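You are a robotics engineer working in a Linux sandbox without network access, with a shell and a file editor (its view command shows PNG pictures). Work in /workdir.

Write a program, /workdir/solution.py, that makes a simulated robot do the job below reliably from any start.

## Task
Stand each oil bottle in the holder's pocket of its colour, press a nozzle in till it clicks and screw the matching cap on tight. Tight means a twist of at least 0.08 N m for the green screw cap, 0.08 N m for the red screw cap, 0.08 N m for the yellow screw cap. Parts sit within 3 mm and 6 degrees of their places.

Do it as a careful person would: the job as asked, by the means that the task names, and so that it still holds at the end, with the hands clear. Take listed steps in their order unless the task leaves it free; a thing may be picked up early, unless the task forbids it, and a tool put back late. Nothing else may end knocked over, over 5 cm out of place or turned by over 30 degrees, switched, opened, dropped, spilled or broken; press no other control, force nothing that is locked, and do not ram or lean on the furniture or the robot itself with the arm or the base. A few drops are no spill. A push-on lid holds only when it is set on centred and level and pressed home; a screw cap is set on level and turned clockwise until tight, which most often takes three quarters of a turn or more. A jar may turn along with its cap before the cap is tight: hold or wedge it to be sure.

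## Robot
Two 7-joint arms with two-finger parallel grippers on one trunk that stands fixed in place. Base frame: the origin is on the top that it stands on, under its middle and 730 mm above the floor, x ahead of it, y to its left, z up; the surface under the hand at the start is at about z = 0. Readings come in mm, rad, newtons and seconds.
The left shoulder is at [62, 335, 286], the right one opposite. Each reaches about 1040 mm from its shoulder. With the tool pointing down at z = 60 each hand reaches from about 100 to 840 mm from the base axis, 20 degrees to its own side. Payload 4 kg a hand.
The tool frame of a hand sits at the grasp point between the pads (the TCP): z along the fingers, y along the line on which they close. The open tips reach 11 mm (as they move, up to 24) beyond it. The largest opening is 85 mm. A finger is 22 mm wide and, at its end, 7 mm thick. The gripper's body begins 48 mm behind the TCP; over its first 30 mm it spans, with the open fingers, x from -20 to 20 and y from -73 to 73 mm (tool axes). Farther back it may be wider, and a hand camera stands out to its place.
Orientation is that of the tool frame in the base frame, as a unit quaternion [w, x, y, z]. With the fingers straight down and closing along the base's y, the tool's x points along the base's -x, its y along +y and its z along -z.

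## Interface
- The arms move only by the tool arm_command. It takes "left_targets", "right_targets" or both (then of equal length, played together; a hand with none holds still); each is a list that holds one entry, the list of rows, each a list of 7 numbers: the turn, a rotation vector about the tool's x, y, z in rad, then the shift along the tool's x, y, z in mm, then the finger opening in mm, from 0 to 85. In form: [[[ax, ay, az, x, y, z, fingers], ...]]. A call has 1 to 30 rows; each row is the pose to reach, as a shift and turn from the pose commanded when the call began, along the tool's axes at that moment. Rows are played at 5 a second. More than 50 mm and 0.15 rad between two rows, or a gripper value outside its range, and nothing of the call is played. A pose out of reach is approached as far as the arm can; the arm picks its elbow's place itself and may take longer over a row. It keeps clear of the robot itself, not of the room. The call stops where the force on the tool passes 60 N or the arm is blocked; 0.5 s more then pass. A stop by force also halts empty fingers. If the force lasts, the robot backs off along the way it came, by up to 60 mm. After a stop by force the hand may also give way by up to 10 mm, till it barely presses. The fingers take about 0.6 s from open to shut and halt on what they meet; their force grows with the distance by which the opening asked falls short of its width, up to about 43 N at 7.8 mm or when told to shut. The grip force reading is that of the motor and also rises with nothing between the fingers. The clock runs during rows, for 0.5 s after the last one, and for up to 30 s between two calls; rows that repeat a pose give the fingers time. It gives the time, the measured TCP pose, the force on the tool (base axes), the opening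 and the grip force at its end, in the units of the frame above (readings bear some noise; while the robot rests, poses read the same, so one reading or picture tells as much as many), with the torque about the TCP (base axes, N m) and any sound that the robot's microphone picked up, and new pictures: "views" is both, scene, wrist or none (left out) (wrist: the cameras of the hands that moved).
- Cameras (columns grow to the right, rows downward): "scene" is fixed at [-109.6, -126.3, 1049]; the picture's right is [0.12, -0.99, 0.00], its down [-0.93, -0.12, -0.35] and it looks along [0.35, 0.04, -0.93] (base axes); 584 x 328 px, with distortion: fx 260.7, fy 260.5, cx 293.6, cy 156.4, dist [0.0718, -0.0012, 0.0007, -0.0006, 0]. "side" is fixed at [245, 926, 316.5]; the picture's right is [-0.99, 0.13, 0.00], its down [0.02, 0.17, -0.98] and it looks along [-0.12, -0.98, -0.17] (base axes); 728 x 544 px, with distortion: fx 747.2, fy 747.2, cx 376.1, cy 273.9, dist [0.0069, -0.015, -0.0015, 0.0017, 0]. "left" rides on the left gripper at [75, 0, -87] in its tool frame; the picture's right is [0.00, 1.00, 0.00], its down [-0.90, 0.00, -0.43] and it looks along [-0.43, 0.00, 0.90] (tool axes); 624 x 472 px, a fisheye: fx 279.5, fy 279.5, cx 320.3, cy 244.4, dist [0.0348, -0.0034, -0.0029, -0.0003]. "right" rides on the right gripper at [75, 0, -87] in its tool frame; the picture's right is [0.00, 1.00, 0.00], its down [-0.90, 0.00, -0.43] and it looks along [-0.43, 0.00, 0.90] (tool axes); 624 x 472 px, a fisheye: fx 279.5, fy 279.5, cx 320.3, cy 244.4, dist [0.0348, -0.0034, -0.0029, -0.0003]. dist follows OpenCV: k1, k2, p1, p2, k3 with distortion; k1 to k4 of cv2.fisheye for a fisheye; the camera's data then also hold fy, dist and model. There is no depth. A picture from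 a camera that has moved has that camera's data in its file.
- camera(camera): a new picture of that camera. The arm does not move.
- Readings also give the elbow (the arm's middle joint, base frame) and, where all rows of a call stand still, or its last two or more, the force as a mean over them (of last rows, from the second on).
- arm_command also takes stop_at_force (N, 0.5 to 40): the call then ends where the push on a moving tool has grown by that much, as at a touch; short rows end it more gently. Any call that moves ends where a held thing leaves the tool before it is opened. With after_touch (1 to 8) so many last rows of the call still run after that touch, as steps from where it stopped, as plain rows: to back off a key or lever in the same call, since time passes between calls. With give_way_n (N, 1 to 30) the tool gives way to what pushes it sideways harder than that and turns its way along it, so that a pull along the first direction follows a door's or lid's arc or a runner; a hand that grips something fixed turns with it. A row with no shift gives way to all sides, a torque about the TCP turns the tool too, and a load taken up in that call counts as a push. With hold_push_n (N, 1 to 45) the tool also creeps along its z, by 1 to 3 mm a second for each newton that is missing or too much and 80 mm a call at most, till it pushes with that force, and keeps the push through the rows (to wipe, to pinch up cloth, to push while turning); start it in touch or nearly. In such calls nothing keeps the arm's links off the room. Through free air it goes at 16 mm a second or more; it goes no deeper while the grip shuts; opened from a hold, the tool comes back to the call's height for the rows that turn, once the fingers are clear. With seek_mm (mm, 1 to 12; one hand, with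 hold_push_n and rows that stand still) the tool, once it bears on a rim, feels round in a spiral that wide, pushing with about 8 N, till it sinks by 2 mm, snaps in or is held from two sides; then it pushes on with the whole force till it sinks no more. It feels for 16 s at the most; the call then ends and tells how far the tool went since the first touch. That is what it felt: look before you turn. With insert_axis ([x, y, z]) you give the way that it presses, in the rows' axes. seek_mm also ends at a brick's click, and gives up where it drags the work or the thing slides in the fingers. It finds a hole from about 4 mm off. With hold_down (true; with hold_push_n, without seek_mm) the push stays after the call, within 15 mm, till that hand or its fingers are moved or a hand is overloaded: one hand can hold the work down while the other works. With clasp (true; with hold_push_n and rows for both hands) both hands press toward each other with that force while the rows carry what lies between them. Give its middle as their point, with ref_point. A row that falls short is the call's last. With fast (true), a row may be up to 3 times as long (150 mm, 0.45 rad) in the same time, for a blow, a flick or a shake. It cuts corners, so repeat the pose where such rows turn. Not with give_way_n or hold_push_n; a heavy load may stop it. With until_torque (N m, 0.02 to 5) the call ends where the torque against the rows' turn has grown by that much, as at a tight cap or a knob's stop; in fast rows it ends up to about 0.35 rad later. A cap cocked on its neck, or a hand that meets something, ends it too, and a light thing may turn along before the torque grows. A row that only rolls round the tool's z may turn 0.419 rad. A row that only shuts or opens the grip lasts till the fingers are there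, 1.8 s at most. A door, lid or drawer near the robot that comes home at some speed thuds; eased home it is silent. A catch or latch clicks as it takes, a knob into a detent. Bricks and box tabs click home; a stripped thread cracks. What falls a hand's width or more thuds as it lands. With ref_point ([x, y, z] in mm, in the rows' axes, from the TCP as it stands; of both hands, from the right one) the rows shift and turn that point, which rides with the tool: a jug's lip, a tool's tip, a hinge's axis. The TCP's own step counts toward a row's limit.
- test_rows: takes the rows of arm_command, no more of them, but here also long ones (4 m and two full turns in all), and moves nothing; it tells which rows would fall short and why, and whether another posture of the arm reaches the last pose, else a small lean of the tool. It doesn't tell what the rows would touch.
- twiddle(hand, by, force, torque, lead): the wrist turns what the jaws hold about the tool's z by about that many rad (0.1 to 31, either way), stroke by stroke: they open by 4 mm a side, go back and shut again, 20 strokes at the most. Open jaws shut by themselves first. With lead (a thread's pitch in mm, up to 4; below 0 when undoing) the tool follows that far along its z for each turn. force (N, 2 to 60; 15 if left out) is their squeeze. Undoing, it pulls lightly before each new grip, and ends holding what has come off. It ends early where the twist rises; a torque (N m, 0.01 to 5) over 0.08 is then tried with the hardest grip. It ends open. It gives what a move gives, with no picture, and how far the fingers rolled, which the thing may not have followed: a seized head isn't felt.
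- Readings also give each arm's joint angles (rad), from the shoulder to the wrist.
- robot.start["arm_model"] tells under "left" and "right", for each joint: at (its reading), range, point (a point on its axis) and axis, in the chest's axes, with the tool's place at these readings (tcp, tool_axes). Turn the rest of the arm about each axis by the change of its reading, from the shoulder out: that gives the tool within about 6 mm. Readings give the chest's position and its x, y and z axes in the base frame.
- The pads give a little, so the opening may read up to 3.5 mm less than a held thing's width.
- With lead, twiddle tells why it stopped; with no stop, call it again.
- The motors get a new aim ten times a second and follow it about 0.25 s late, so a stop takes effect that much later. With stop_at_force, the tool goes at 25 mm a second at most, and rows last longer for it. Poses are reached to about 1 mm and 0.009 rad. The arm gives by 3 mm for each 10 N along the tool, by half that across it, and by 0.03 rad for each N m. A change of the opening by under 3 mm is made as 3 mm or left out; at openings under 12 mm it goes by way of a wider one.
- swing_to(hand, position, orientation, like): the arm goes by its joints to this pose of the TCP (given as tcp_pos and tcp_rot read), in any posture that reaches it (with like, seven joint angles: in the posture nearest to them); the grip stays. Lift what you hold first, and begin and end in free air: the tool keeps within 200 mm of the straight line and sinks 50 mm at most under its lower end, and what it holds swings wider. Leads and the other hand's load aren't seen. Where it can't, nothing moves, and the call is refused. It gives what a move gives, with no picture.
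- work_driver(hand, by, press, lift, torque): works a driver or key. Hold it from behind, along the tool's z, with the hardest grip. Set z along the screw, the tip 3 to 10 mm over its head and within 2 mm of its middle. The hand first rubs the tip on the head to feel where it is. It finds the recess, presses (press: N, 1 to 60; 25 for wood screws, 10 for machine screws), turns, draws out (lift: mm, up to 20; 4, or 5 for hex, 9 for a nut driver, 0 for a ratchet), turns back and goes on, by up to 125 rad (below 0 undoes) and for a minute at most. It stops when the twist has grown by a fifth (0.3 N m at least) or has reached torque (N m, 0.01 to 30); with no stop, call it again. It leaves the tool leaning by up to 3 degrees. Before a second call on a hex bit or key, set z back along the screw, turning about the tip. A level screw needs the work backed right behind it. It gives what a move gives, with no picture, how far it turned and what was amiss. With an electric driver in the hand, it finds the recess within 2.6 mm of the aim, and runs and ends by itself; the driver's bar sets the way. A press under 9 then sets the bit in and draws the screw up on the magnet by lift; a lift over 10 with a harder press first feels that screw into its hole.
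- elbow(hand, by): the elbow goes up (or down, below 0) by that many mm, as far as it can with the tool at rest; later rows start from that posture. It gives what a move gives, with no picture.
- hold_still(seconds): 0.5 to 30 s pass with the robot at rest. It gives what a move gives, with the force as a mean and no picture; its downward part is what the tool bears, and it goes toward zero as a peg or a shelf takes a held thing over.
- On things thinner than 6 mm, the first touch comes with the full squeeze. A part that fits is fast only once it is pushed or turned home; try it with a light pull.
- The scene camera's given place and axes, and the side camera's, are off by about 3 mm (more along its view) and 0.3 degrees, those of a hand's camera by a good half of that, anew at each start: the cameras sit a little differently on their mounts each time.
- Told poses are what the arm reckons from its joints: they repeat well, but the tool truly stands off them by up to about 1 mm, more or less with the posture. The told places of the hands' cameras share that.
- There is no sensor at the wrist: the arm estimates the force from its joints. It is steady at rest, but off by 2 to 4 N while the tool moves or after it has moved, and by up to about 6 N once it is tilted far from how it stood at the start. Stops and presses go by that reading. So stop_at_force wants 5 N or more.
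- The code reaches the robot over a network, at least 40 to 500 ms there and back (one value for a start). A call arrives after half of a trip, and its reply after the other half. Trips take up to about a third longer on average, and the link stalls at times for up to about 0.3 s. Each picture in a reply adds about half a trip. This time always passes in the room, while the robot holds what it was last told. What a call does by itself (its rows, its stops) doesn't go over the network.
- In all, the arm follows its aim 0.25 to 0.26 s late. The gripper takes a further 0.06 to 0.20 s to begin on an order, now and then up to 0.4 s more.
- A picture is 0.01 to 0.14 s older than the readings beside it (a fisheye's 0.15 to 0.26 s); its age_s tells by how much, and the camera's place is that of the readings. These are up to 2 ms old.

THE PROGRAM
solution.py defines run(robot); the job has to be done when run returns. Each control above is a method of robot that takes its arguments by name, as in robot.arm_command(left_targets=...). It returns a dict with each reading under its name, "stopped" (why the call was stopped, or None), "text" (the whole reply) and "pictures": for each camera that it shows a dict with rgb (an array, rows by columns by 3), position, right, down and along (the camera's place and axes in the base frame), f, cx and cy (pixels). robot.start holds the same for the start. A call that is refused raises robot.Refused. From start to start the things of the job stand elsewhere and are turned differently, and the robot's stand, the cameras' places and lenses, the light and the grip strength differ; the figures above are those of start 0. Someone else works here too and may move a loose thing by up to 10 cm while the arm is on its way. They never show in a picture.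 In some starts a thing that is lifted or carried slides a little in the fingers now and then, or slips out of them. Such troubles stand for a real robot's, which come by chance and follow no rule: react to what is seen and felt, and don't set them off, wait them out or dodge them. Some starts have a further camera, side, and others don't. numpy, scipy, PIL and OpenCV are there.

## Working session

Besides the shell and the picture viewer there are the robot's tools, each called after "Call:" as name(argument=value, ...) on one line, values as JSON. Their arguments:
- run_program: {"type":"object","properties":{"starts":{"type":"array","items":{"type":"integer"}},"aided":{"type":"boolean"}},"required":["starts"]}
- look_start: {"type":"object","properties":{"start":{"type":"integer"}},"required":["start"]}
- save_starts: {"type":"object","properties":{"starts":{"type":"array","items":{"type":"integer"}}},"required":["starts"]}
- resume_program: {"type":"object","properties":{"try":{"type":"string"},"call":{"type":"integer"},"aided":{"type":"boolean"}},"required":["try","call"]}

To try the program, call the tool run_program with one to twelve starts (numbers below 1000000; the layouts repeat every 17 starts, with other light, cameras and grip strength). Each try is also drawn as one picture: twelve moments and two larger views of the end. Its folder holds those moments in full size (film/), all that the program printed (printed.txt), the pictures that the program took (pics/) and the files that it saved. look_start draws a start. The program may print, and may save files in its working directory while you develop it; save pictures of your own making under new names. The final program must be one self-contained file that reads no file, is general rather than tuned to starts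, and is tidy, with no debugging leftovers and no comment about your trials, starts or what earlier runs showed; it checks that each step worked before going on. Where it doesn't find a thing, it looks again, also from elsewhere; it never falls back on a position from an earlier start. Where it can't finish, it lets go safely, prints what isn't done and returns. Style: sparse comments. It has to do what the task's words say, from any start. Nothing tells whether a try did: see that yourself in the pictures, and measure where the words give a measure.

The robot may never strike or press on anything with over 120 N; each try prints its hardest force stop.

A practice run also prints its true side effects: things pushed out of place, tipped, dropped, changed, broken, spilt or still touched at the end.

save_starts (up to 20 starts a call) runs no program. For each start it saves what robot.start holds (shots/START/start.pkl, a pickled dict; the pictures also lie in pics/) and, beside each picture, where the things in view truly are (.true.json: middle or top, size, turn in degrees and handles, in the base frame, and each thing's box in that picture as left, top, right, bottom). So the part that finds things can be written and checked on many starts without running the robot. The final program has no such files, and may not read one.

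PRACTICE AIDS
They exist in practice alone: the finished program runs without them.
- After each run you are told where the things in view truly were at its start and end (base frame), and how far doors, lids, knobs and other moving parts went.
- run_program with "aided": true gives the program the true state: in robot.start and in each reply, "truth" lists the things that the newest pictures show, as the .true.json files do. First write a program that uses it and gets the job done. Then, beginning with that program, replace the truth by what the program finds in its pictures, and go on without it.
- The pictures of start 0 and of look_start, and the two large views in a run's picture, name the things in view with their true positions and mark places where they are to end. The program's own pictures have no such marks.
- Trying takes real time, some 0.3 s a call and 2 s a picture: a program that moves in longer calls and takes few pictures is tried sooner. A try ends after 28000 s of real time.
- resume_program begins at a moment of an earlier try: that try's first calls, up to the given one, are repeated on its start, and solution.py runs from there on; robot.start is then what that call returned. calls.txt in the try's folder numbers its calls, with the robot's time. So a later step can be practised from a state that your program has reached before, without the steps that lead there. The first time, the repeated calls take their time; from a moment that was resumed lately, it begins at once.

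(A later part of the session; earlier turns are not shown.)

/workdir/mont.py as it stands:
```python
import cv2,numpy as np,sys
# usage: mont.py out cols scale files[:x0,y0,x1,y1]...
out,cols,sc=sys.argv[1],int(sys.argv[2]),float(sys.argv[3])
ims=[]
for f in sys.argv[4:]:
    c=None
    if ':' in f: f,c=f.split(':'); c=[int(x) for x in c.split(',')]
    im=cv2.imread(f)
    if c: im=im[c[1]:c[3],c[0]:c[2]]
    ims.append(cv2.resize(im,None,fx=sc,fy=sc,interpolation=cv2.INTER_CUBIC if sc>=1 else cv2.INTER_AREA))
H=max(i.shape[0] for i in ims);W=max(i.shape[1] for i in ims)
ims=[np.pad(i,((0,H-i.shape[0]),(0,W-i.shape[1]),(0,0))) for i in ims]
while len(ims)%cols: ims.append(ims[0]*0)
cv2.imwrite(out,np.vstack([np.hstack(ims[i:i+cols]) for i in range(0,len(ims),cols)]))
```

View /workdir/v/a.png

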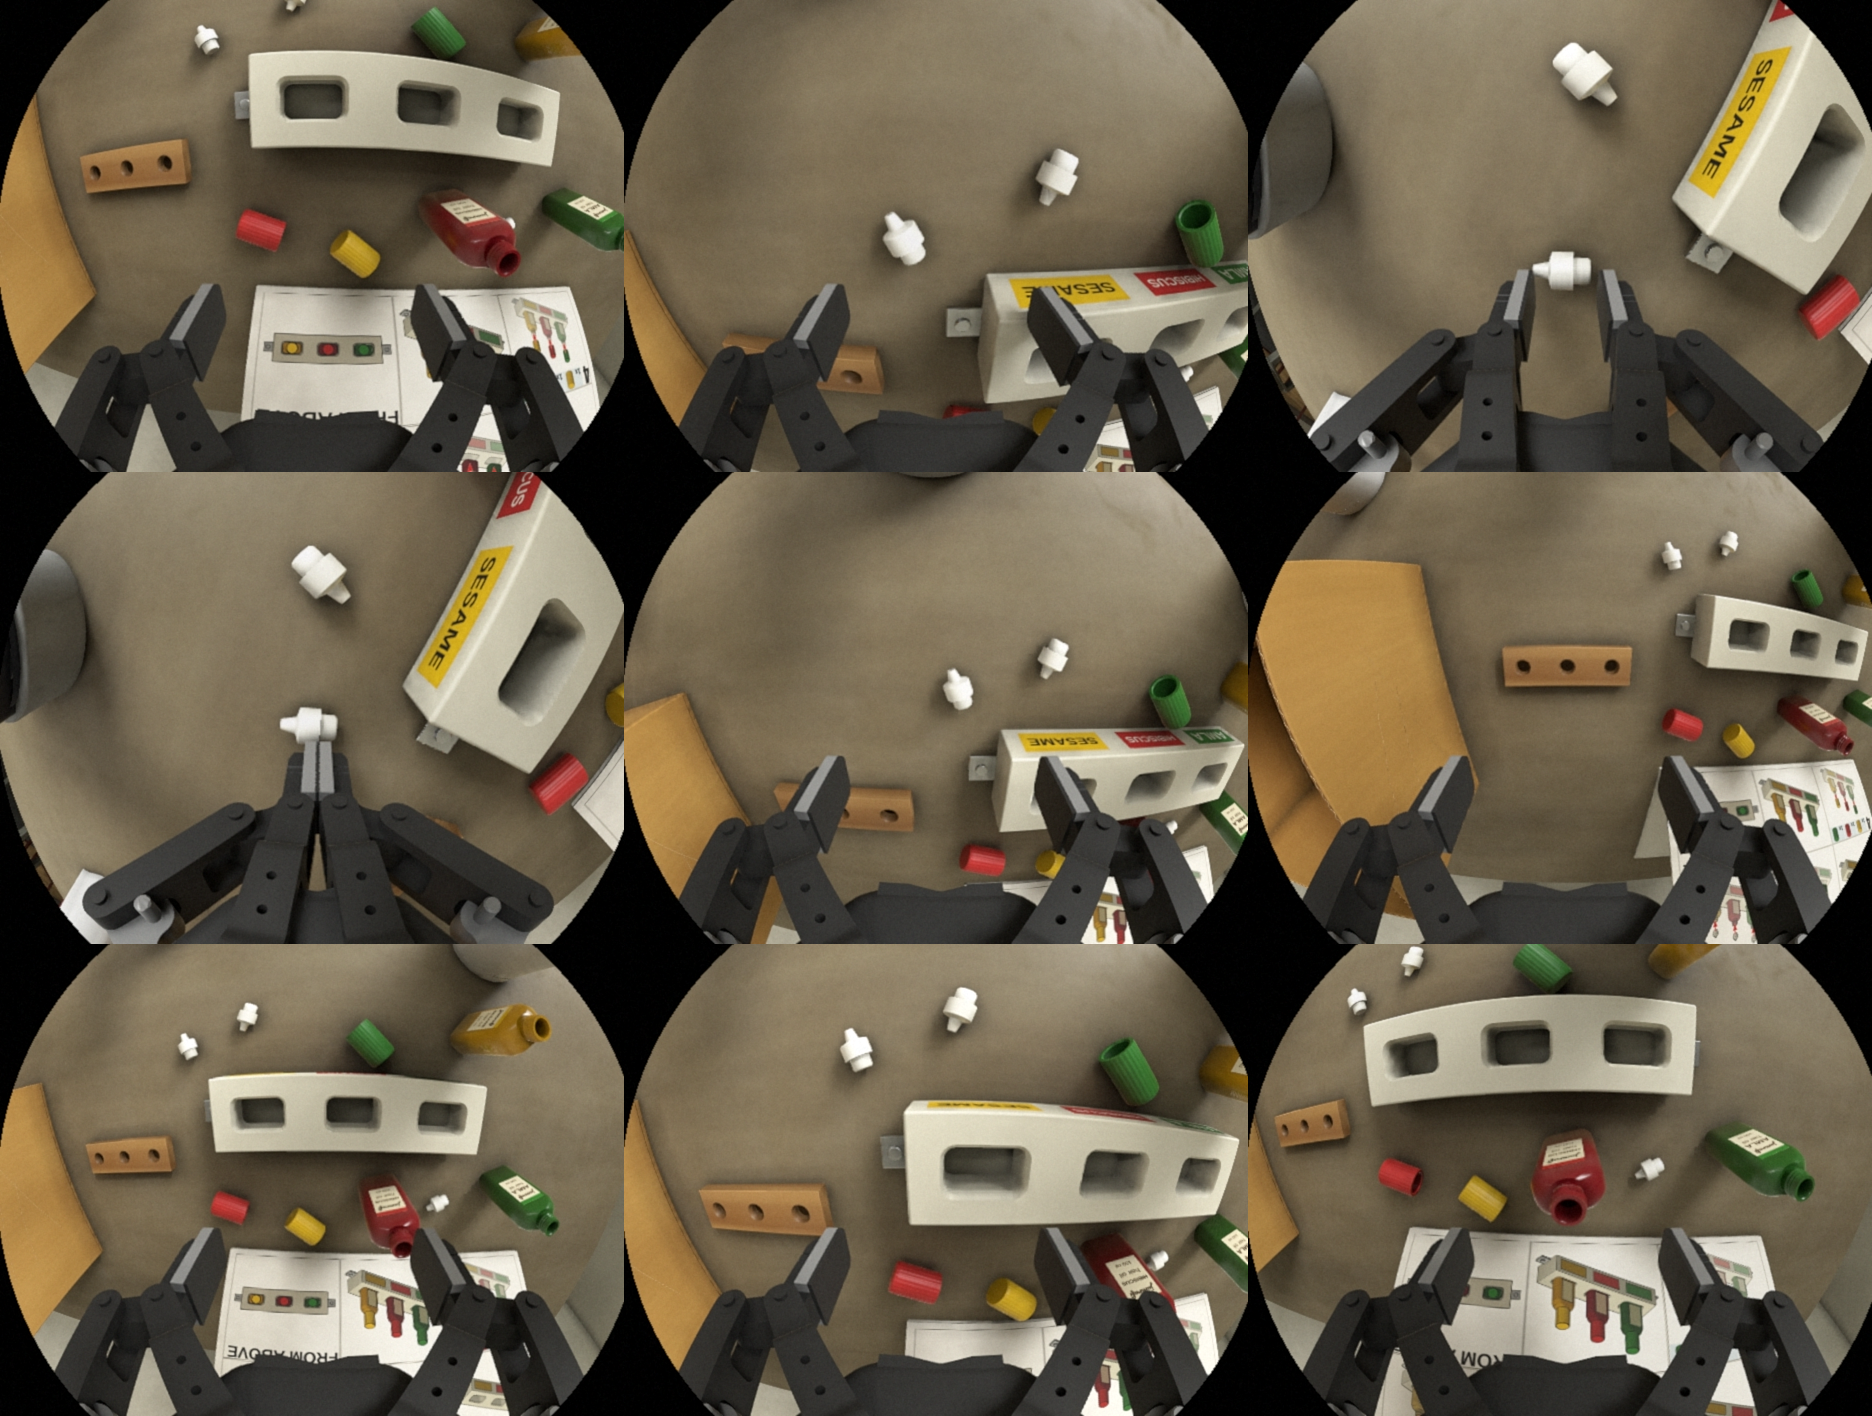

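```bash
cd /workdir; P=runs/003_start7/pics; python3 mont.py v/a.png 3 4 $P/011_right.png:260,10,400,130 $P/011_right.png:250,210,390,330 $P/021_right.png:250,170,390,290 $P/008_right.png:500,170,624,290 $P/016_right.png:250,150,390,270 $P/017_right.png:440,30,580,150
```

```text
(no output)
```

View /workdir/v/a.png

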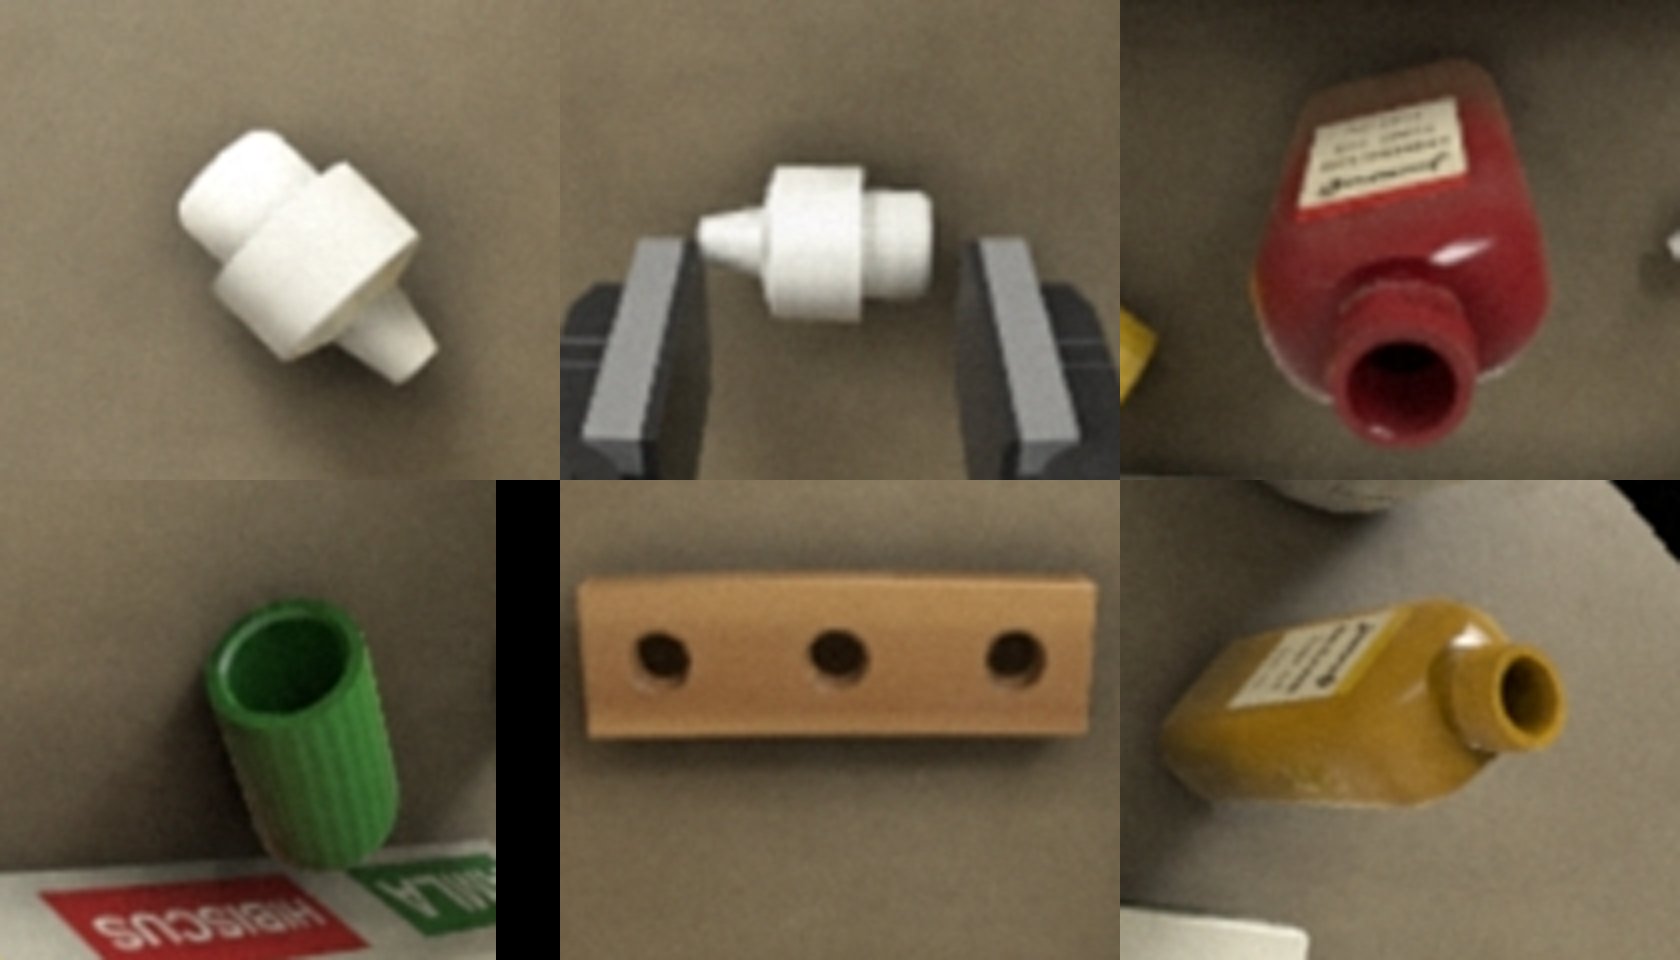

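```bash
cd /workdir; cat > explib.py <<'E'
import numpy as np, pickle
from scipy.spatial.transform import Rotation as Rot

def q2R(q): return Rot.from_quat([q[1],q[2],q[3],q[0]]).as_matrix()
def R2q(R):
    q=Rot.from_matrix(R).as_quat(); return [float(q[3]),float(q[0]),float(q[1]),float(q[2])]
def down(yaw,tilt=0):
    return Rot.from_euler('z',yaw,degrees=True).as_matrix()@np.diag([-1.,1,-1])@Rot.from_euler('y',tilt,degrees=True).as_matrix()
class X:
    def __init__(s,robot):
        s.robot=robot; s.r=robot.start; s.log=[robot.start]; s.cmd={}; s.w={h:s.r[h+'_gripper_width'] for h in ('left','right')}
        for h in s.w: s.sync(h); s.w[h]=min(85,s.w[h])
    def sync(s,h): s.cmd[h]=(np.array(s.r[h+'_tcp_pos']),q2R(s.r[h+'_tcp_rot']))
    def rows(s,h,p,R,w,step=35):
        p0,R0=s.cmd[h]
        d=R0.T@(np.array(p)-p0); a=Rot.from_matrix(R0.T@R).as_rotvec()
        n=int(max(np.linalg.norm(d)/step,np.linalg.norm(a)/0.12))+1
        return [[float(x) for x in (*(a*k/n),*(d*k/n),w)] for k in range(1,n+1)]
    def rep(s,h,tag,r):
        s.r=r; s.log.append(r)
        extra={k:v for k,v in r.items() if not k.startswith(('left_','right_','chest')) and k not in('text','t','truth','pictures','stopped') and 'joints allow' not in k}
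        R=q2R(r[h+'_tcp_rot'])
        print(len(s.log)-1,tag,'->',r[h+'_tcp_pos'],'dR',np.round(Rot.from_matrix(R@s.cmd[h][1].T).as_rotvec(degrees=True),1),'F',r.get(h+'_mean force',r[h+'_force']),'T',r[h+'_torque'],'w',r[h+'_gripper_width'],r[h+'_gripper_force'],'q',r[h+'_joint angles'],r['stopped'],r['t'],extra or '')
    def go(s,h,p=None,R=None,w=None,step=35,hold=1,**k):
        if p is None: p=s.cmd[h][0]
        if R is None: R=s.cmd[h][1]
        if w is not None: s.w[h]=w
        rw=s.rows(h,p,R,s.w[h],step); rw+=[rw[-1]]*hold
        r=s.robot.arm_command(**{h+'_targets':[rw[:30]]},**k)
        s.cmd[h]=(np.array(p,float),R)
        s.rep(h,f'go {h} {np.round(p,1)} { {a:b for a,b in k.items() if a!="views"} or ""}',r)
        if r['stopped'] or 'hold_push_n' in k: s.sync(h)
        return r
    def swing(s,h,p,R,like=None):
        k={} if like is None else {'like':[float(x) for x in like]}
        try: r=s.robot.swing_to(hand=h,position=[float(x) for x in p],orientation=R2q(R),**k)
        except s.robot.Refused as e:
            print('refused',e); return None
        s.cmd[h]=(np.array(p,float),R); s.rep(h,f'swing {p}',r); return r
    def cam(s,c):
        r=s.robot.camera(camera=c); s.log.append(r); return r
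    def save(s): pickle.dump(s.log,open('log.pkl','wb'))
E
cat explib.py > solution.py; cat >> solution.py <<'E'
def run(robot):
    x=X(robot); h='left'
    x.go(h,[300,200,348],down(0))
    x.go(h,[260,560,330],down(0))
    x.go(h,[260,560,200],down(0)); x.cam('side')
    x.go(h,w=40,hold=3,views='wrist'); x.cam('side')
    x.go(h,R=down(-90),w=85,hold=3); x.cam('side')
    for w in (70,55,40,28,18,0):
        x.go(h,w=w,hold=4,views='wrist'); x.cam('side')
    x.go(h,[260,560,100],down(-90)); x.cam('side')
    x.go(h,R=down(0)); x.cam('side')
    x.go(h,[300,500,100],down(0))
    for w in (0,18,28,40,60,85):
        x.go(h,[300,480,35],w=w,hold=3)
        x.go(h,[300,480,0],step=3,stop_at_force=6)
        r=robot.hold_still(seconds=0.6); x.rep(h,'still',r)
        p=x.cmd[h][0]
        x.go(h,p+[0,0,15],hold=2)
    x.go(h,[300,480,330])
    print(x.swing(h,[200,100,330],down(120))['text'])
    x.cam('side')
    x.swing(h,[200,100,330],down(170,40))
    x.swing(h,[200,0,330],down(-90,40))
    x.swing(h,[300,300,330],down(0))
    x.save()
E
```

```text
(no output)
```

Call:
run_program(starts=[0], aided=true)

```text
start 0: the program ran to its end; ended at 94 s after 55 calls; force stops 0; side effects: none; picture: runs/004_start0/film.png
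truly, at the start (base frame, mm): amla oil bottle middle [332.0, 322.0, 59.0], turned 144.0 degrees; hibiscus oil bottle middle [184.0, 268.0, 59.0], turned -3.0 degrees; sesame oil bottle middle [296.0, 65.0, 59.0], turned 18.0 degrees; white nozzle middle [63.0, -244.0, 9.0], turned 95.0 degrees; green screw cap middle [52.0, -82.0, 14.0], turned -163.0 degrees; white nozzle middle [85.0, 61.0, 9.0], turned 142.0 degrees; red screw cap middle [377.0, -260.0, 14.0], turned 72.0 degrees; white nozzle middle [182.0, -147.0, 9.0], turned 169.0 degrees; yellow screw cap middle [87.0, -176.0, 14.0], turned -114.0 degrees; leaflet middle [453.0, -2.0, 133.0], turned -95.0 degrees; nozzle stand middle [255.0, -235.0, 7.0], turned -90.0 degrees; spare carton middle [300.0, -550.0, 100.0], turned -83.0 degrees
truly, at the end (base frame, mm): amla oil bottle middle [332.0, 322.0, 59.0], turned 144.0 degrees; hibiscus oil bottle middle [184.0, 268.0, 59.0], turned -3.0 degrees; sesame oil bottle middle [296.0, 65.0, 59.0], turned 18.0 degrees; white nozzle middle [63.0, -244.0, 9.0], turned 95.0 degrees; green screw cap middle [52.0, -82.0, 14.0], turned -163.0 degrees; white nozzle middle [85.0, 61.0, 9.0], turned 142.0 degrees; red screw cap middle [377.0, -260.0, 14.0], turned 72.0 degrees; white nozzle middle [182.0, -147.0, 9.0], turned 169.0 degrees; yellow screw cap middle [87.0, -176.0, 14.0], turned -114.0 degrees; leaflet middle [453.0, -2.0, 133.0], turned -95.0 degrees; nozzle stand middle [255.0, -235.0, 7.0], turned -90.0 degrees; spare carton middle [300.0, -550.0, 100.0], turned -83.0 degrees
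0 480   0] {'stop_at_force': 6} -> [300.0, 479.7, 11.2] dR [0. 0. 0.] F [-0.4, 1.2, 1.6] T [-0.38, -0.05, 0.2] w 85.3 0.6 q [1.703, -1.401, 1.613, 2.428, 1.492, 1.417, 1.237] stopped in row 10 (left hand): the force on the tool changed by as much as was asked; the commanded pose now lies on the row's line, as far along as the tool got 68.7 {'stopped in row 10 (left hand)': "the force on the tool changed by as much as was asked; the commanded pose now lies on the row's line, as far along as the tool got"}
48 still -> [299.9, 479.7, 11.2] dR [0. 0. 0.] F [-0.14, 1.25, 1.58] T [-0.37, -0.05, 0.22] w 85.3 0.9 q [1.703, -1.401, 1.613, 2.428, 1.492, 1.417, 1.237] None 70.0 
49 go left [300.  479.7  26.2]  -> [299.7, 479.5, 26.2] dR [0.1 0.1 0. ] F [-0.96, 0.19, -1.99] T [-0.13, -0.12, -0.11] w 84.8 0.1 q [1.696, -1.365, 1.571, 2.421, 1.436, 1.419, 1.251] None 71.3 
50 go left [300 480 330]  -> [299.6, 478.9, 330.3] dR [0.1 0.1 0. ] F [0.0, -0.2, -1.8] T [-0.1, -0.04, -0.08] w 84.8 0.1 q [1.485, -0.85, 0.965, 1.866, 0.688, 1.791, 1.67] None 74.0 
51 swing [200, 100, 330] -> [199.7, 100.3, 329.8] dR [ 0.1 -0.2  0.1] F [1.0, 0.3, 1.3] T [-0.06, 0.31, 0.09] w 84.8 0.1 q [0.682, -0.087, -0.305, 1.864, -0.023, 1.361, 0.065] None 79.5 
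t: 79.5
left_tcp_pos: [199.7, 100.3, 329.8]
left_tcp_rot: [-0.002, 0.866, -0.499, 0.001]
left_force: [1.0, 0.3, 1.3]
left_torque: [-0.06, 0.31, 0.09]
left_gripper_width: 84.8
left_gripper_force: 0.1
left_joint angles: [0.682, -0.087, -0.305, 1.864, -0.023, 1.361, 0.065]
left_elbow: [33.9, 358.9, 705.0]
right_tcp_pos: [479.9, -255.1, 310.8]
right_tcp_rot: [0.001, 0.0, 1.0, 0.0]
right_force: [0.2, 0.2, -0.1]
right_torque: [-0.03, 0.03, 0.0]
right_gripper_width: 85.3
right_gripper_force: 0.0
right_joint angles: [-0.581, 0.585, -1.29, 1.478, 0.56, 1.496, 2.436]
right_elbow: [244.0, -462.9, 640.1]
chest position: [0.1, 0.0, 285.8]
chest axes: [[1.0, 0.0, 0.0], [0.0, 1.0, 0.0], [0.0, 0.0, 1.0]]
53 swing [200, 100, 330] -> [200.1, 99.7, 330.3] dR [-0.2  0.1 -0.1] F [0.4, -3.3, -0.9] T [0.37, -0.05, 0.44] w 84.8 0.0 q [-0.024, -0.787, -0.867, 2.178, -0.199, 0.939, -0.606] None 82.6 
54 swing [200, 0, 330] -> [200.1, -0.3, 330.2] dR [-0.1 -0.3  0.1] F [-0.6, -1.4, -0.4] T [0.14, -0.37, -0.1] w 84.8 0.1 q [1.698, 0.675, 0.766, 1.194, -0.049, 2.014, -2.496] None 89.0 
55 swing [300, 300, 330] -> [299.9, 299.9, 329.5] dR [0.1 0.1 0.1] F [0.1, -1.3, 0.4] T [0.13, -0.07, 0.08] w 84.8 0.1 q [1.894, 0.414, 2.304, 1.95, -0.304, 1.482, -2.662] None 93.7
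```

```bash
cd /workdir; cut -c1-250 runs/004_start0/printed.txt | head -42; ls runs/004_start0/pics/*.png | xargs -n1 basename | tr '\n' ' '
```

```text
1 go left [300 200 348]  -> [299.9, 200.3, 348.1] dR [ 0.   0.  -0.1] F [0.2, -1.1, 0.6] T [0.06, 0.01, 0.02] w 85.3 0.2 q [0.208, -0.087, -0.253, 1.805, -0.021, 1.421, 2.686] None 1.6 
2 go left [260 560 330]  -> [259.9, 560.1, 329.5] dR [ 0.   0.  -0.1] F [-0.9, -2.3, -0.8] T [0.2, -0.18, 0.08] w 85.3 0.0 q [1.14, -0.75, 1.103, 1.817, 0.66, 1.691, 3.063] None 5.0 
3 go left [260 560 200]  -> [260.5, 559.3, 199.5] dR [ 0.1  0.  -0.1] F [-1.3, -1.3, 0.7] T [0.08, -0.04, 0.02] w 85.3 0.1 q [1.292, -1.04, 1.199, 2.126, 0.934, 1.571, 2.766] None 6.7 
5 go left [260. 560. 200.]  -> [260.4, 559.5, 199.8] dR [ 0.1  0.  -0.1] F [-1.23, -1.23, 0.76] T [0.07, -0.02, 0.04] w 39.9 0.1 q [1.29, -1.038, 1.197, 2.126, 0.934, 1.571, 2.766] None 9.2 
7 go left [260. 560. 200.]  -> [260.7, 557.8, 199.2] dR [ 0.1  0.1 52.9] F [-1.6, 0.7, 0.4] T [-0.18, -0.13, 0.05] w 85.3 0.1 q [1.545, -1.407, 0.864, 2.122, 1.005, 2.051, 3.061] None 11.8 {'left hand out of reach, approached as far as the arm can': 
9 go left [260. 560. 200.]  -> [260.3, 558.0, 199.7] dR [ 0.1  0.1 53. ] F [-0.79, 0.17, 0.65] T [-0.11, -0.07, 0.01] w 69.9 0.0 q [1.545, -1.405, 0.864, 2.122, 1.005, 2.051, 3.06] None 13.9 
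11 go left [260. 560. 200.]  -> [260.3, 558.0, 199.8] dR [ 0.1  0.1 53. ] F [-0.79, 0.15, 0.69] T [-0.11, -0.05, 0.0] w 55.2 0.1 q [1.545, -1.405, 0.864, 2.122, 1.005, 2.051, 3.06] None 16.3 
13 go left [260. 560. 200.]  -> [260.3, 557.9, 199.7] dR [ 0.1  0.1 53. ] F [-0.8, 0.12, 0.71] T [-0.12, -0.05, 0.0] w 39.9 0.1 q [1.545, -1.405, 0.864, 2.122, 1.005, 2.051, 3.06] None 18.6 
15 go left [260. 560. 200.]  -> [260.3, 558.0, 199.7] dR [ 0.1  0.1 53. ] F [-0.78, 0.1, 0.7] T [-0.08, -0.06, 0.02] w 27.9 0.1 q [1.545, -1.405, 0.864, 2.122, 1.005, 2.051, 3.06] None 20.9 
17 go left [260. 560. 200.]  -> [260.3, 558.0, 199.7] dR [ 0.1  0.1 53. ] F [-0.78, 0.11, 0.69] T [-0.11, -0.06, 0.0] w 18.1 0.1 q [1.545, -1.405, 0.864, 2.122, 1.005, 2.051, 3.06] None 23.2 
19 go left [260. 560. 200.]  -> [260.3, 558.0, 199.7] dR [ 0.1  0.1 53. ] F [-0.78, 0.12, 0.67] T [-0.12, -0.05, 0.02] w 0.0 32.2 q [1.545, -1.405, 0.864, 2.122, 1.005, 2.051, 3.06] None 25.5 
21 go left [260 560 100]  -> [260.1, 558.3, 99.0] dR [ 0.1  0.1 53. ] F [-0.8, -0.1, 2.6] T [-0.14, -0.1, 0.22] w 0.0 32.4 q [1.52, -1.595, 1.056, 2.286, 1.234, 1.97, 3.06] None 27.5 
23 go left [260. 560. 100.]  -> [260.1, 558.9, 98.8] dR [ 0.1  0.  53. ] F [-0.2, -0.7, 1.2] T [0.06, -0.02, 0.05] w 0.0 32.9 q [1.386, -1.293, 1.339, 2.29, 1.215, 1.559, 1.653] None 31.5 
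25 go left [300 500 100]  -> [331.8, 554.3, 98.9] dR [ 0.1 -0.1 53. ] F [-3.3, -1.6, -1.4] T [0.03, -0.49, 0.09] w 0.0 32.9 q [1.578, -1.292, 1.407, 2.142, 1.25, 1.555, 1.62] None 33.3 
26 go left [300 480  35]  -> [348.5, 541.9, 34.7] dR [ 0.1 -0.1 53. ] F [-0.74, -0.73, 0.13] T [0.03, -0.14, 0.12] w 0.0 32.8 q [1.655, -1.395, 1.557, 2.178, 1.421, 1.484, 1.532] None 35.0 
27 go left [300 480   0] {'stop_at_force': 6} -> [347.9, 541.7, 24.2] dR [ 0.1 -0.1 53. ] F [-0.4, -0.4, 1.6] T [-0.08, -0.08, 0.16] w 0.0 32.6 q [1.656, -1.422, 1.571, 2.185, 1.45, 1.485, 1.524] stopped in row 6 (left hand): the force on the tool ch
28 still -> [348.0, 541.9, 24.2] dR [0. 0. 0.] F [-0.26, -0.37, 1.25] T [-0.09, -0.06, 0.15] w 0.0 32.8 q [1.656, -1.422, 1.571, 2.185, 1.452, 1.485, 1.524] None 38.2 
29 go left [347.9 541.7  39.2]  -> [348.1, 542.1, 38.9] dR [0. 0. 0.] F [-0.4, -1.05, -1.1] T [-0.01, -0.02, -0.01] w 0.0 32.7 q [1.653, -1.393, 1.543, 2.176, 1.41, 1.494, 1.534] None 39.5 
30 go left [300 480  35]  -> [300.0, 480.9, 35.1] dR [-0.1 -0.1 -0. ] F [-0.49, -0.1, 0.35] T [0.01, -0.03, 0.05] w 18.1 0.1 q [1.689, -1.361, 1.534, 2.414, 1.405, 1.44, 1.264] None 41.4 
31 go left [300 480   0] {'stop_at_force': 6} -> [300.2, 480.5, 24.3] dR [-0.1 -0.1 -0. ] F [0.1, -0.6, 1.7] T [-0.03, 0.08, 0.16] w 18.1 0.0 q [1.696, -1.384, 1.564, 2.419, 1.443, 1.436, 1.251] stopped in row 6 (left hand): the force on the tool cha
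32 still -> [300.2, 480.6, 24.3] dR [0. 0. 0.] F [0.15, -0.62, 1.41] T [-0.05, 0.07, 0.17] w 18.1 0.0 q [1.696, -1.384, 1.564, 2.419, 1.443, 1.436, 1.251] None 44.5 
33 go left [300.2 480.5  39.3]  -> [300.0, 480.2, 39.5] dR [0.1 0.1 0. ] F [-0.45, -0.37, -0.85] T [-0.17, -0.08, -0.03] w 18.1 0.1 q [1.689, -1.349, 1.524, 2.412, 1.389, 1.438, 1.265] None 45.9 
34 go left [300 480  35]  -> [300.1, 480.2, 35.2] dR [0. 0. 0.] F [-0.44, 0.53, 0.14] T [-0.11, -0.08, 0.08] w 27.9 0.0 q [1.691, -1.358, 1.536, 2.414, 1.405, 1.436, 1.262] None 47.3 
35 go left [300 480   0] {'stop_at_force': 6} -> [300.3, 480.4, 23.9] dR [0. 0. 0.] F [-1.7, 0.2, 2.0] T [-0.08, -0.25, 0.22] w 27.9 0.6 q [1.696, -1.382, 1.567, 2.419, 1.445, 1.433, 1.251] stopped in row 6 (left hand): the force on the tool changed 
36 still -> [300.4, 480.5, 23.9] dR [0. 0. 0.] F [-1.75, 0.21, 1.8] T [-0.06, -0.26, 0.21] w 27.9 0.1 q [1.698, -1.382, 1.569, 2.419, 1.445, 1.433, 1.251] None 50.5 
37 go left [300.3 480.4  38.9]  -> [300.1, 480.0, 39.0] dR [0.1 0.1 0. ] F [-0.9, -0.66, -1.31] T [0.02, -0.18, 0.01] w 27.9 0.2 q [1.689, -1.347, 1.527, 2.412, 1.391, 1.435, 1.265] None 51.8 
38 go left [300 480  35]  -> [299.8, 479.6, 34.7] dR [0. 0. 0.] F [-1.13, -0.55, -0.38] T [0.0, -0.11, 0.15] w 39.9 0.1 q [1.693, -1.356, 1.539, 2.416, 1.405, 1.433, 1.26] None 53.3 
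39 go left [300 480   0] {'stop_at_force': 6} -> [299.9, 480.0, 22.7] dR [0. 0. 0.] F [-2.5, -0.6, 0.7] T [-0.04, -0.27, 0.11] w 39.9 0.1 q [1.698, -1.382, 1.574, 2.423, 1.45, 1.428, 1.248] stopped in row 6 (left hand): the force on the tool changed 
40 still -> [299.9, 480.0, 22.7] dR [0. 0. 0.] F [-2.53, -0.75, 0.48] T [-0.06, -0.26, 0.11] w 39.9 0.4 q [1.698, -1.382, 1.574, 2.423, 1.45, 1.428, 1.248] None 56.5 
41 go left [299.9 480.   37.7]  -> [299.5, 479.4, 37.8] dR [0.1 0.1 0. ] F [-0.08, -0.73, 0.4] T [-0.11, 0.09, 0.01] w 39.9 0.1 q [1.691, -1.346, 1.534, 2.414, 1.395, 1.429, 1.262] None 57.8 
42 go left [300 480  35]  -> [299.8, 479.7, 35.1] dR [0. 0. 0.] F [-0.93, -1.22, 1.79] T [0.09, -0.15, 0.06] w 60.1 0.1 q [1.693, -1.353, 1.541, 2.416, 1.405, 1.429, 1.26] None 59.3 
43 go left [300 480   0] {'stop_at_force': 6} -> [300.2, 480.1, 19.2] dR [0. 0. 0.] F [-0.9, -0.5, 1.5] T [-0.08, -0.1, 0.1] w 60.1 0.0 q [1.7, -1.388, 1.587, 2.423, 1.463, 1.422, 1.246] stopped in row 8 (left hand): the force on the tool changed by 
44 still -> [300.2, 480.1, 19.2] dR [0. 0. 0.] F [-0.67, -0.37, 1.37] T [-0.05, -0.1, 0.11] w 60.1 0.2 q [1.7, -1.388, 1.587, 2.423, 1.463, 1.422, 1.246] None 62.9 
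45 go left [300.2 480.1  34.2]  -> [300.1, 479.9, 34.1] dR [0.1 0.1 0. ] F [-0.81, -0.45, -1.76] T [-0.05, -0.07, -0.12] w 60.1 0.1 q [1.693, -1.351, 1.546, 2.416, 1.408, 1.424, 1.26] None 64.2 
46 go left [300 480  35]  -> [299.0, 479.6, 34.9] dR [0.1 0.1 0. ] F [-0.19, -1.22, -1.05] T [0.07, 0.04, -0.04] w 84.8 0.1 q [1.691, -1.349, 1.545, 2.417, 1.405, 1.424, 1.26] None 65.9 
47 go left [300 480   0] {'stop_at_force': 6} -> [300.0, 479.7, 11.2] dR [0. 0. 0.] F [-0.4, 1.2, 1.6] T [-0.38, -0.05, 0.2] w 85.3 0.6 q [1.703, -1.401, 1.613, 2.428, 1.492, 1.417, 1.237] stopped in row 10 (left hand): the force on the tool changed 
48 still -> [299.9, 479.7, 11.2] dR [0. 0. 0.] F [-0.14, 1.25, 1.58] T [-0.37, -0.05, 0.22] w 85.3 0.9 q [1.703, -1.401, 1.613, 2.428, 1.492, 1.417, 1.237] None 70.0 
49 go left [300.  479.7  26.2]  -> [299.7, 479.5, 26.2] dR [0.1 0.1 0. ] F [-0.96, 0.19, -1.99] T [-0.13, -0.12, -0.11] w 84.8 0.1 q [1.696, -1.365, 1.571, 2.421, 1.436, 1.419, 1.251] None 71.3 
50 go left [300 480 330]  -> [299.6, 478.9, 330.3] dR [0.1 0.1 0. ] F [0.0, -0.2, -1.8] T [-0.1, -0.04, -0.08] w 84.8 0.1 q [1.485, -0.85, 0.965, 1.866, 0.688, 1.791, 1.67] None 74.0 
51 swing [200, 100, 330] -> [199.7, 100.3, 329.8] dR [ 0.1 -0.2  0.1] F [1.0, 0.3, 1.3] T [-0.06, 0.31, 0.09] w 84.8 0.1 q [0.682, -0.087, -0.305, 1.864, -0.023, 1.361, 0.065] None 79.5 
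t: 79.5
left_tcp_pos: [199.7, 100.3, 329.8]
000_left.png 000_right.png 000_scene.png 000_side.png 005_side.png 006_left.png 007_side.png 010_side.png 011_left.png 012_side.png 013_left.png 014_side.png 015_left.png 017_side.png 018_left.png 019_side.png 020_left.png 021_side.png 022_left.png 024_side.png 026_side.png 029_side.png 065_side.png 
```

```bash
cd /workdir
P=runs/004_start0/pics; python3 mont.py v/a.png 3 0.85 $P/005_side.png $P/010_side.png $P/021_side.png $P/026_side.png $P/029_side.png $P/065_side.png
```

```text
(no output)
```

View /workdir/v/a.png

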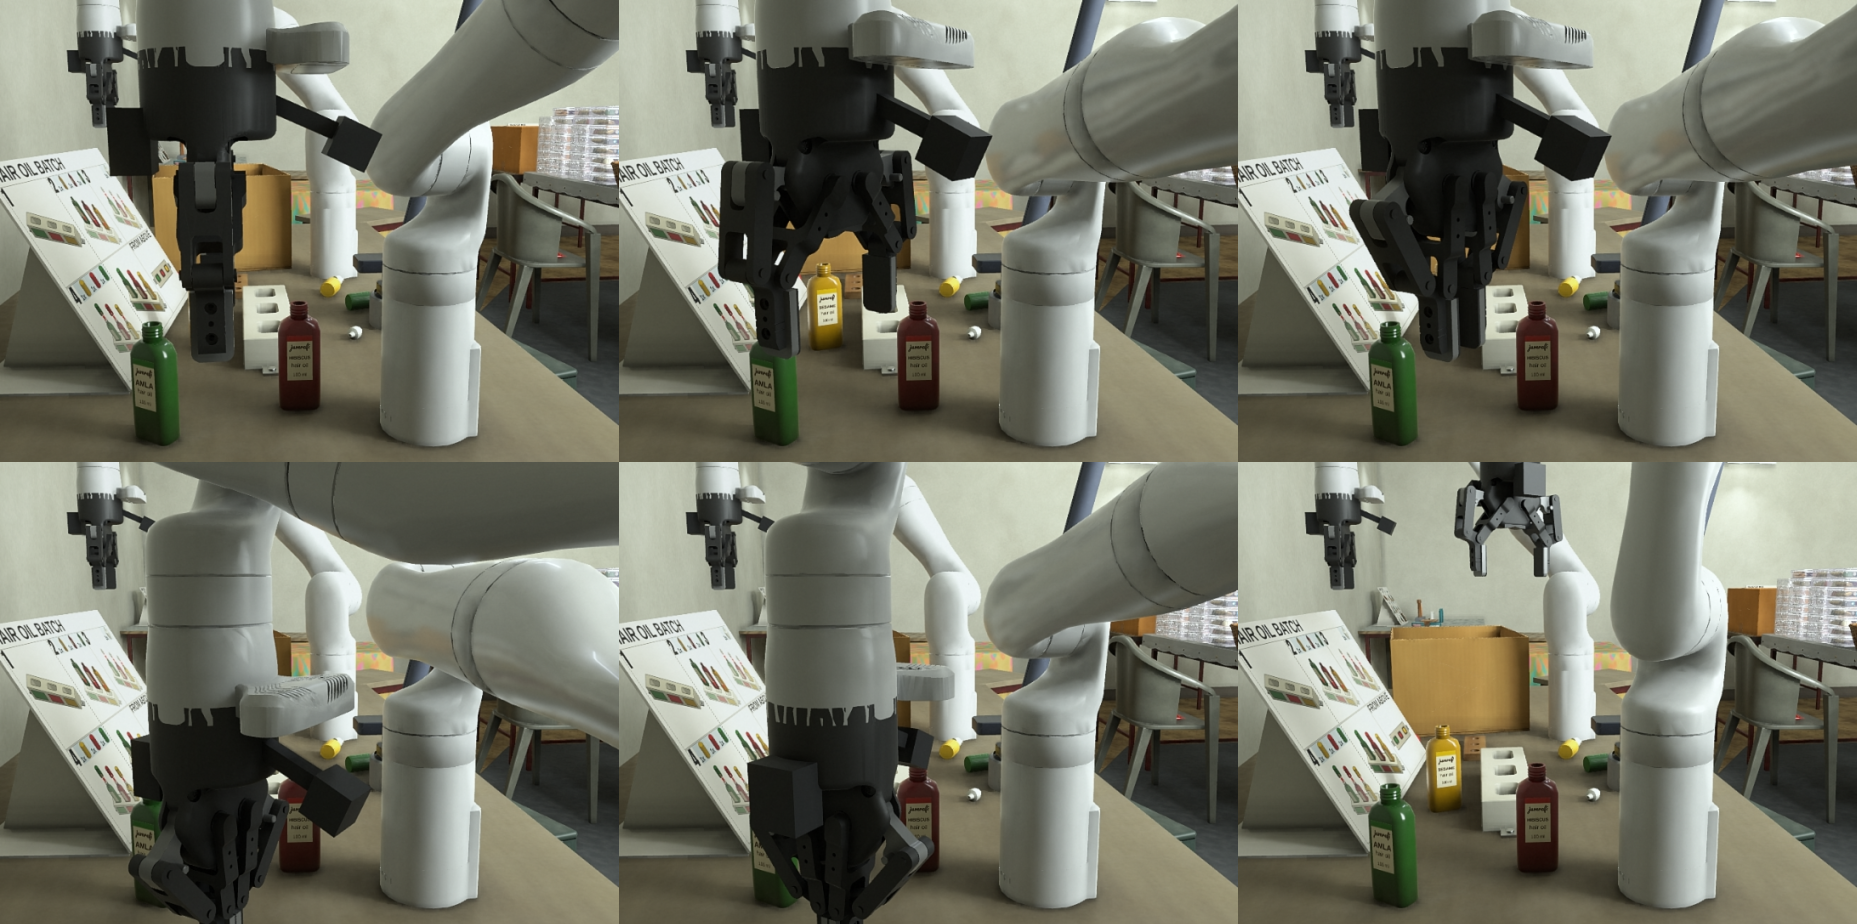

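```bash
cd /workdir; cat > dv.py <<'E'
import numpy as np,cv2,pickle,json
from scipy.spatial.transform import Rotation as Rot
def q2R(q): return Rot.from_quat([q[1],q[2],q[3],q[0]]).as_matrix()
def proj(c,P):
    P=np.asarray(P,float); M=np.array([c['right'],c['down'],c['along']]); X=(P-np.array(c['position']))@M.T
    d=c['dist']
    if c['model']=='fisheye':
        r=np.hypot(X[...,0],X[...,1])+1e-9; t=np.arctan2(r,X[...,2]); t2=t*t
        s=t*(1+t2*(d[0]+t2*(d[1]+t2*(d[2]+t2*d[3]))))/r; u,v=X[...,0]*s,X[...,1]*s
    else:
        x,y=X[...,0]/X[...,2],X[...,1]/X[...,2]; r=x*x+y*y; k=1+r*(d[0]+r*(d[1]+r*d[4]))
        u=x*k+2*d[2]*x*y+d[3]*(r+2*x*x); v=y*k+d[2]*(r+2*y*y)+2*d[3]*x*y
    return np.stack([c['cx']+c['f']*u,c['cy']+c['fy']*v],-1)
def ray(c,uv):
    uv=np.asarray(uv,float).reshape(-1,1,2); K=np.array([[c['f'],0,c['cx']],[0,c['fy'],c['cy']],[0,0,1]])
    n=(cv2.fisheye.undistortPoints(uv,K,np.array(c['dist'])) if c['model']=='fisheye' else cv2.undistortPoints(uv,K,np.array(c['dist']))).reshape(-1,2)
    d=np.c_[n,np.ones(len(n))]@np.array([c['right'],c['down'],c['along']]); return d/np.linalg.norm(d,axis=1)[:,None]
def hit(c,uv,z=0):
    d=ray(c,uv); o=np.array(c['position']); return o+d*((z-o[2])/d[:,2])[:,None]
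def line(im,c,a,b,col,sc=1,n=12):
    p=(proj(c,np.linspace(a,b,n))+.5)*sc-.5
    cv2.polylines(im,[np.round(p*16).astype(np.int32)],False,col,1,cv2.LINE_AA,4)
def box(im,c,cen,half,R=np.eye(3),col=(0,255,255),sc=1):
    import itertools
    V=np.array(list(itertools.product((-1,1),repeat=3)))
    for i in range(8):
        for j in range(i):
            if np.abs(V[i]-V[j]).sum()==2: line(im,c,cen+R@(V[i]*half),cen+R@(V[j]*half),col,sc)
def bgr(c,sc=1,g=1):
    im=c['rgb'][...,::-1].copy()
    if g!=1: im=(255*(im/255.)**g).astype(np.uint8)
    return cv2.resize(im,None,fx=sc,fy=sc,interpolation=cv2.INTER_CUBIC)
E
cat > /tmp/g.py <<'E'
import sys; sys.path.insert(0,'/workdir')
from dv import *
L=pickle.load(open('runs/004_start0/log.pkl','rb'))
out=[]
for i,j in ((3,4),(17,18),(51,52)):
    r=L[i]; c=L[j]['pictures']['side']; p=np.array(r['left_tcp_pos']); R=q2R(r['left_tcp_rot'])
    sc=2 if i<50 else 4
    im=bgr(c,sc,.55)
    def B(lo,hi,col=(0,255,255),Q=np.eye(3)):
        lo,hi=np.array(lo,float),np.array(hi,float); box(im,c,p+R@((lo+hi)/2),(hi-lo)/2,R@Q,col,sc)
    w=r['left_gripper_width']; tip=24.35-(57-np.sqrt(57**2-(w/2-6)**2))
    for s in (-1,1):
        y=sorted([s*w/2,s*(w/2+7.5)]); B([-11,y[0],tip-37.5],[11,y[1],tip],(0,255,0))
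        y=sorted([s*(w/2+2),s*(w/2+31)]); B([-13.5,y[0],tip-56],[13.5,y[1],tip-37],(0,0,255))
    Q=Rot.from_euler('y',-25.5,degrees=True).as_matrix()
    cc=np.array([75,0,-87])-Q[:,2]*13
    B(cc-13,cc+13,Q=Q)
    B([-57,-17,-113],[-33,17,-77]); B([38,-45,-163],[82,45,-141]); B([-39,-39,-141],[39,39,-97],(255,255,0))
    out.append(im[0:900,100:1000] if i<50 else im[0:900,900:1800])
cv2.imwrite('v/a.png',np.hstack(out)[:, :])
E
python3 /tmp/g.py; python3 mont.py v/a.png 1 0.72 v/a.png
```

```text
(no output)
```

View /workdir/v/a.png

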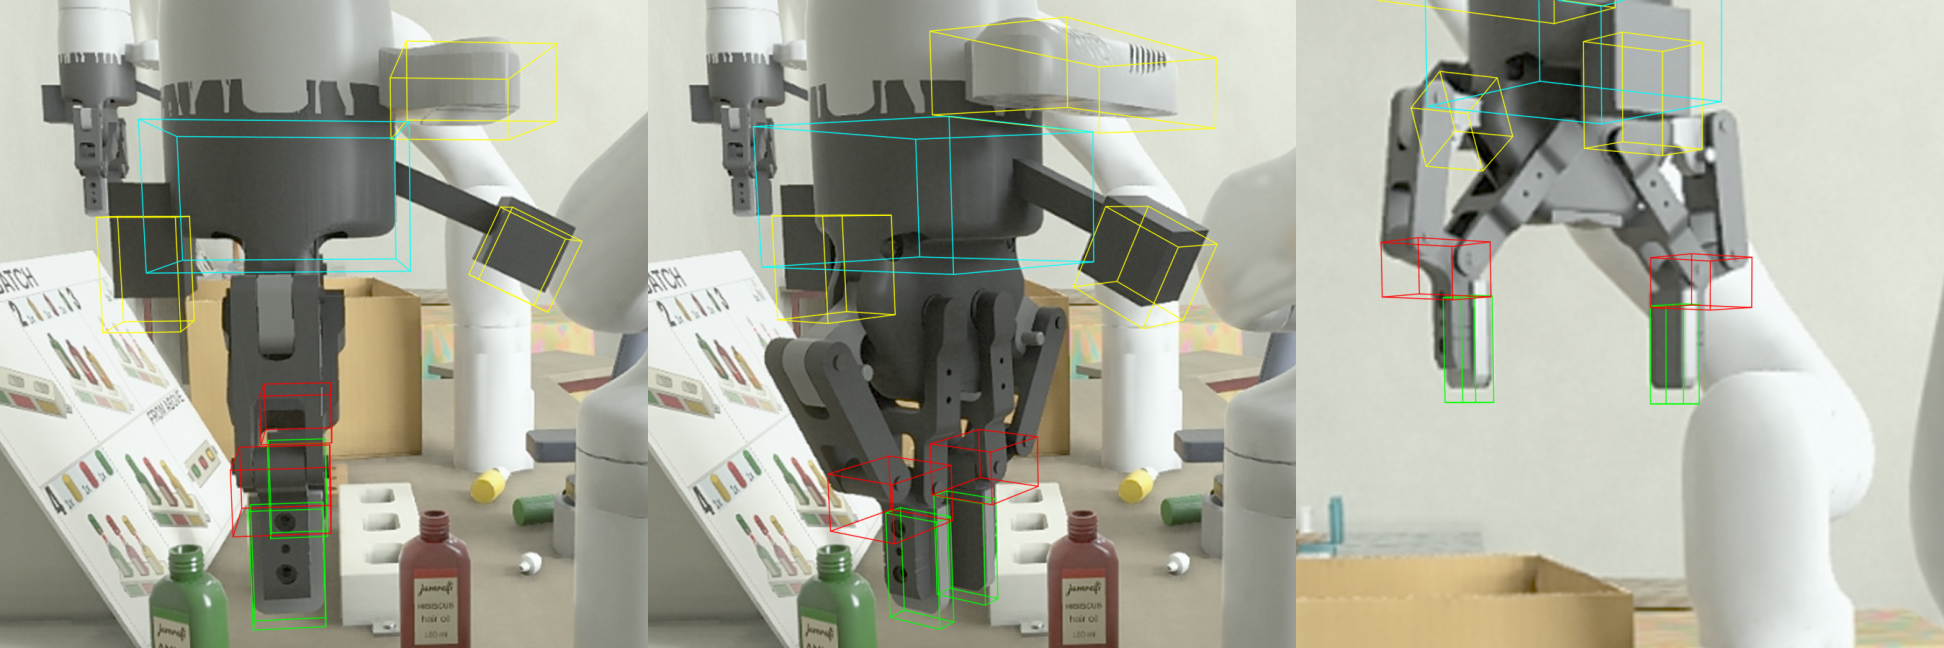

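```bash
cd /workdir; cat > /tmp/g.py <<'E'
import sys; sys.path.insert(0,'/workdir')
from dv import *
L=pickle.load(open('runs/003_start7/log.pkl','rb'))
out=[]
def rect(c,z,x0,x1,y0,y1,s=3):
    ys,xs=np.meshgrid(np.arange(y0,y1,1/s),np.arange(x0,x1,1/s))
    uv=proj(c,np.stack([xs,ys,0*xs+z],-1)).astype(np.float32)
    im=cv2.remap(bgr(c),uv[...,0],uv[...,1],cv2.INTER_CUBIC)
    for x in range(x0,x1,10): cv2.line(im,(0,(x-x0)*s),(12 if x%50 else 30,(x-x0)*s),(0,0,255))
    for y in range(y0,y1,10): cv2.line(im,((y-y0)*s,0),((y-y0)*s,12 if y%50 else 30),(0,0,255))
    return im
cs=[r['pictures']['right'] for r in L if 'right' in r['pictures']]
print([np.round(c['position']) for c in cs])
for z in (40,):
  for i in (1,2,10,11,12,13):
    out.append(rect(cs[i],z,230,320,0,300))
cv2.imwrite('v/a.png',np.vstack([np.hstack(out[i:i+2]) for i in (0,2,4)]))
E
python3 /tmp/g.py
```

```text
[array([275.,  86., 387.]), array([275., 100., 247.]), array([155.,  21., 247.]), array([140.,  23., 136.]), array([167.,  93., 136.]), array([170.,  66., 123.]), array([169.,  75., 132.]), array([124.,   7., 186.]), array([229., -86., 148.]), array([230., -84., 288.]), array([215., 150., 288.]), array([200.,  71., 187.]), array([274., 216., 246.]), array([142., 100., 339.]), array([229., 101., 412.])]
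```

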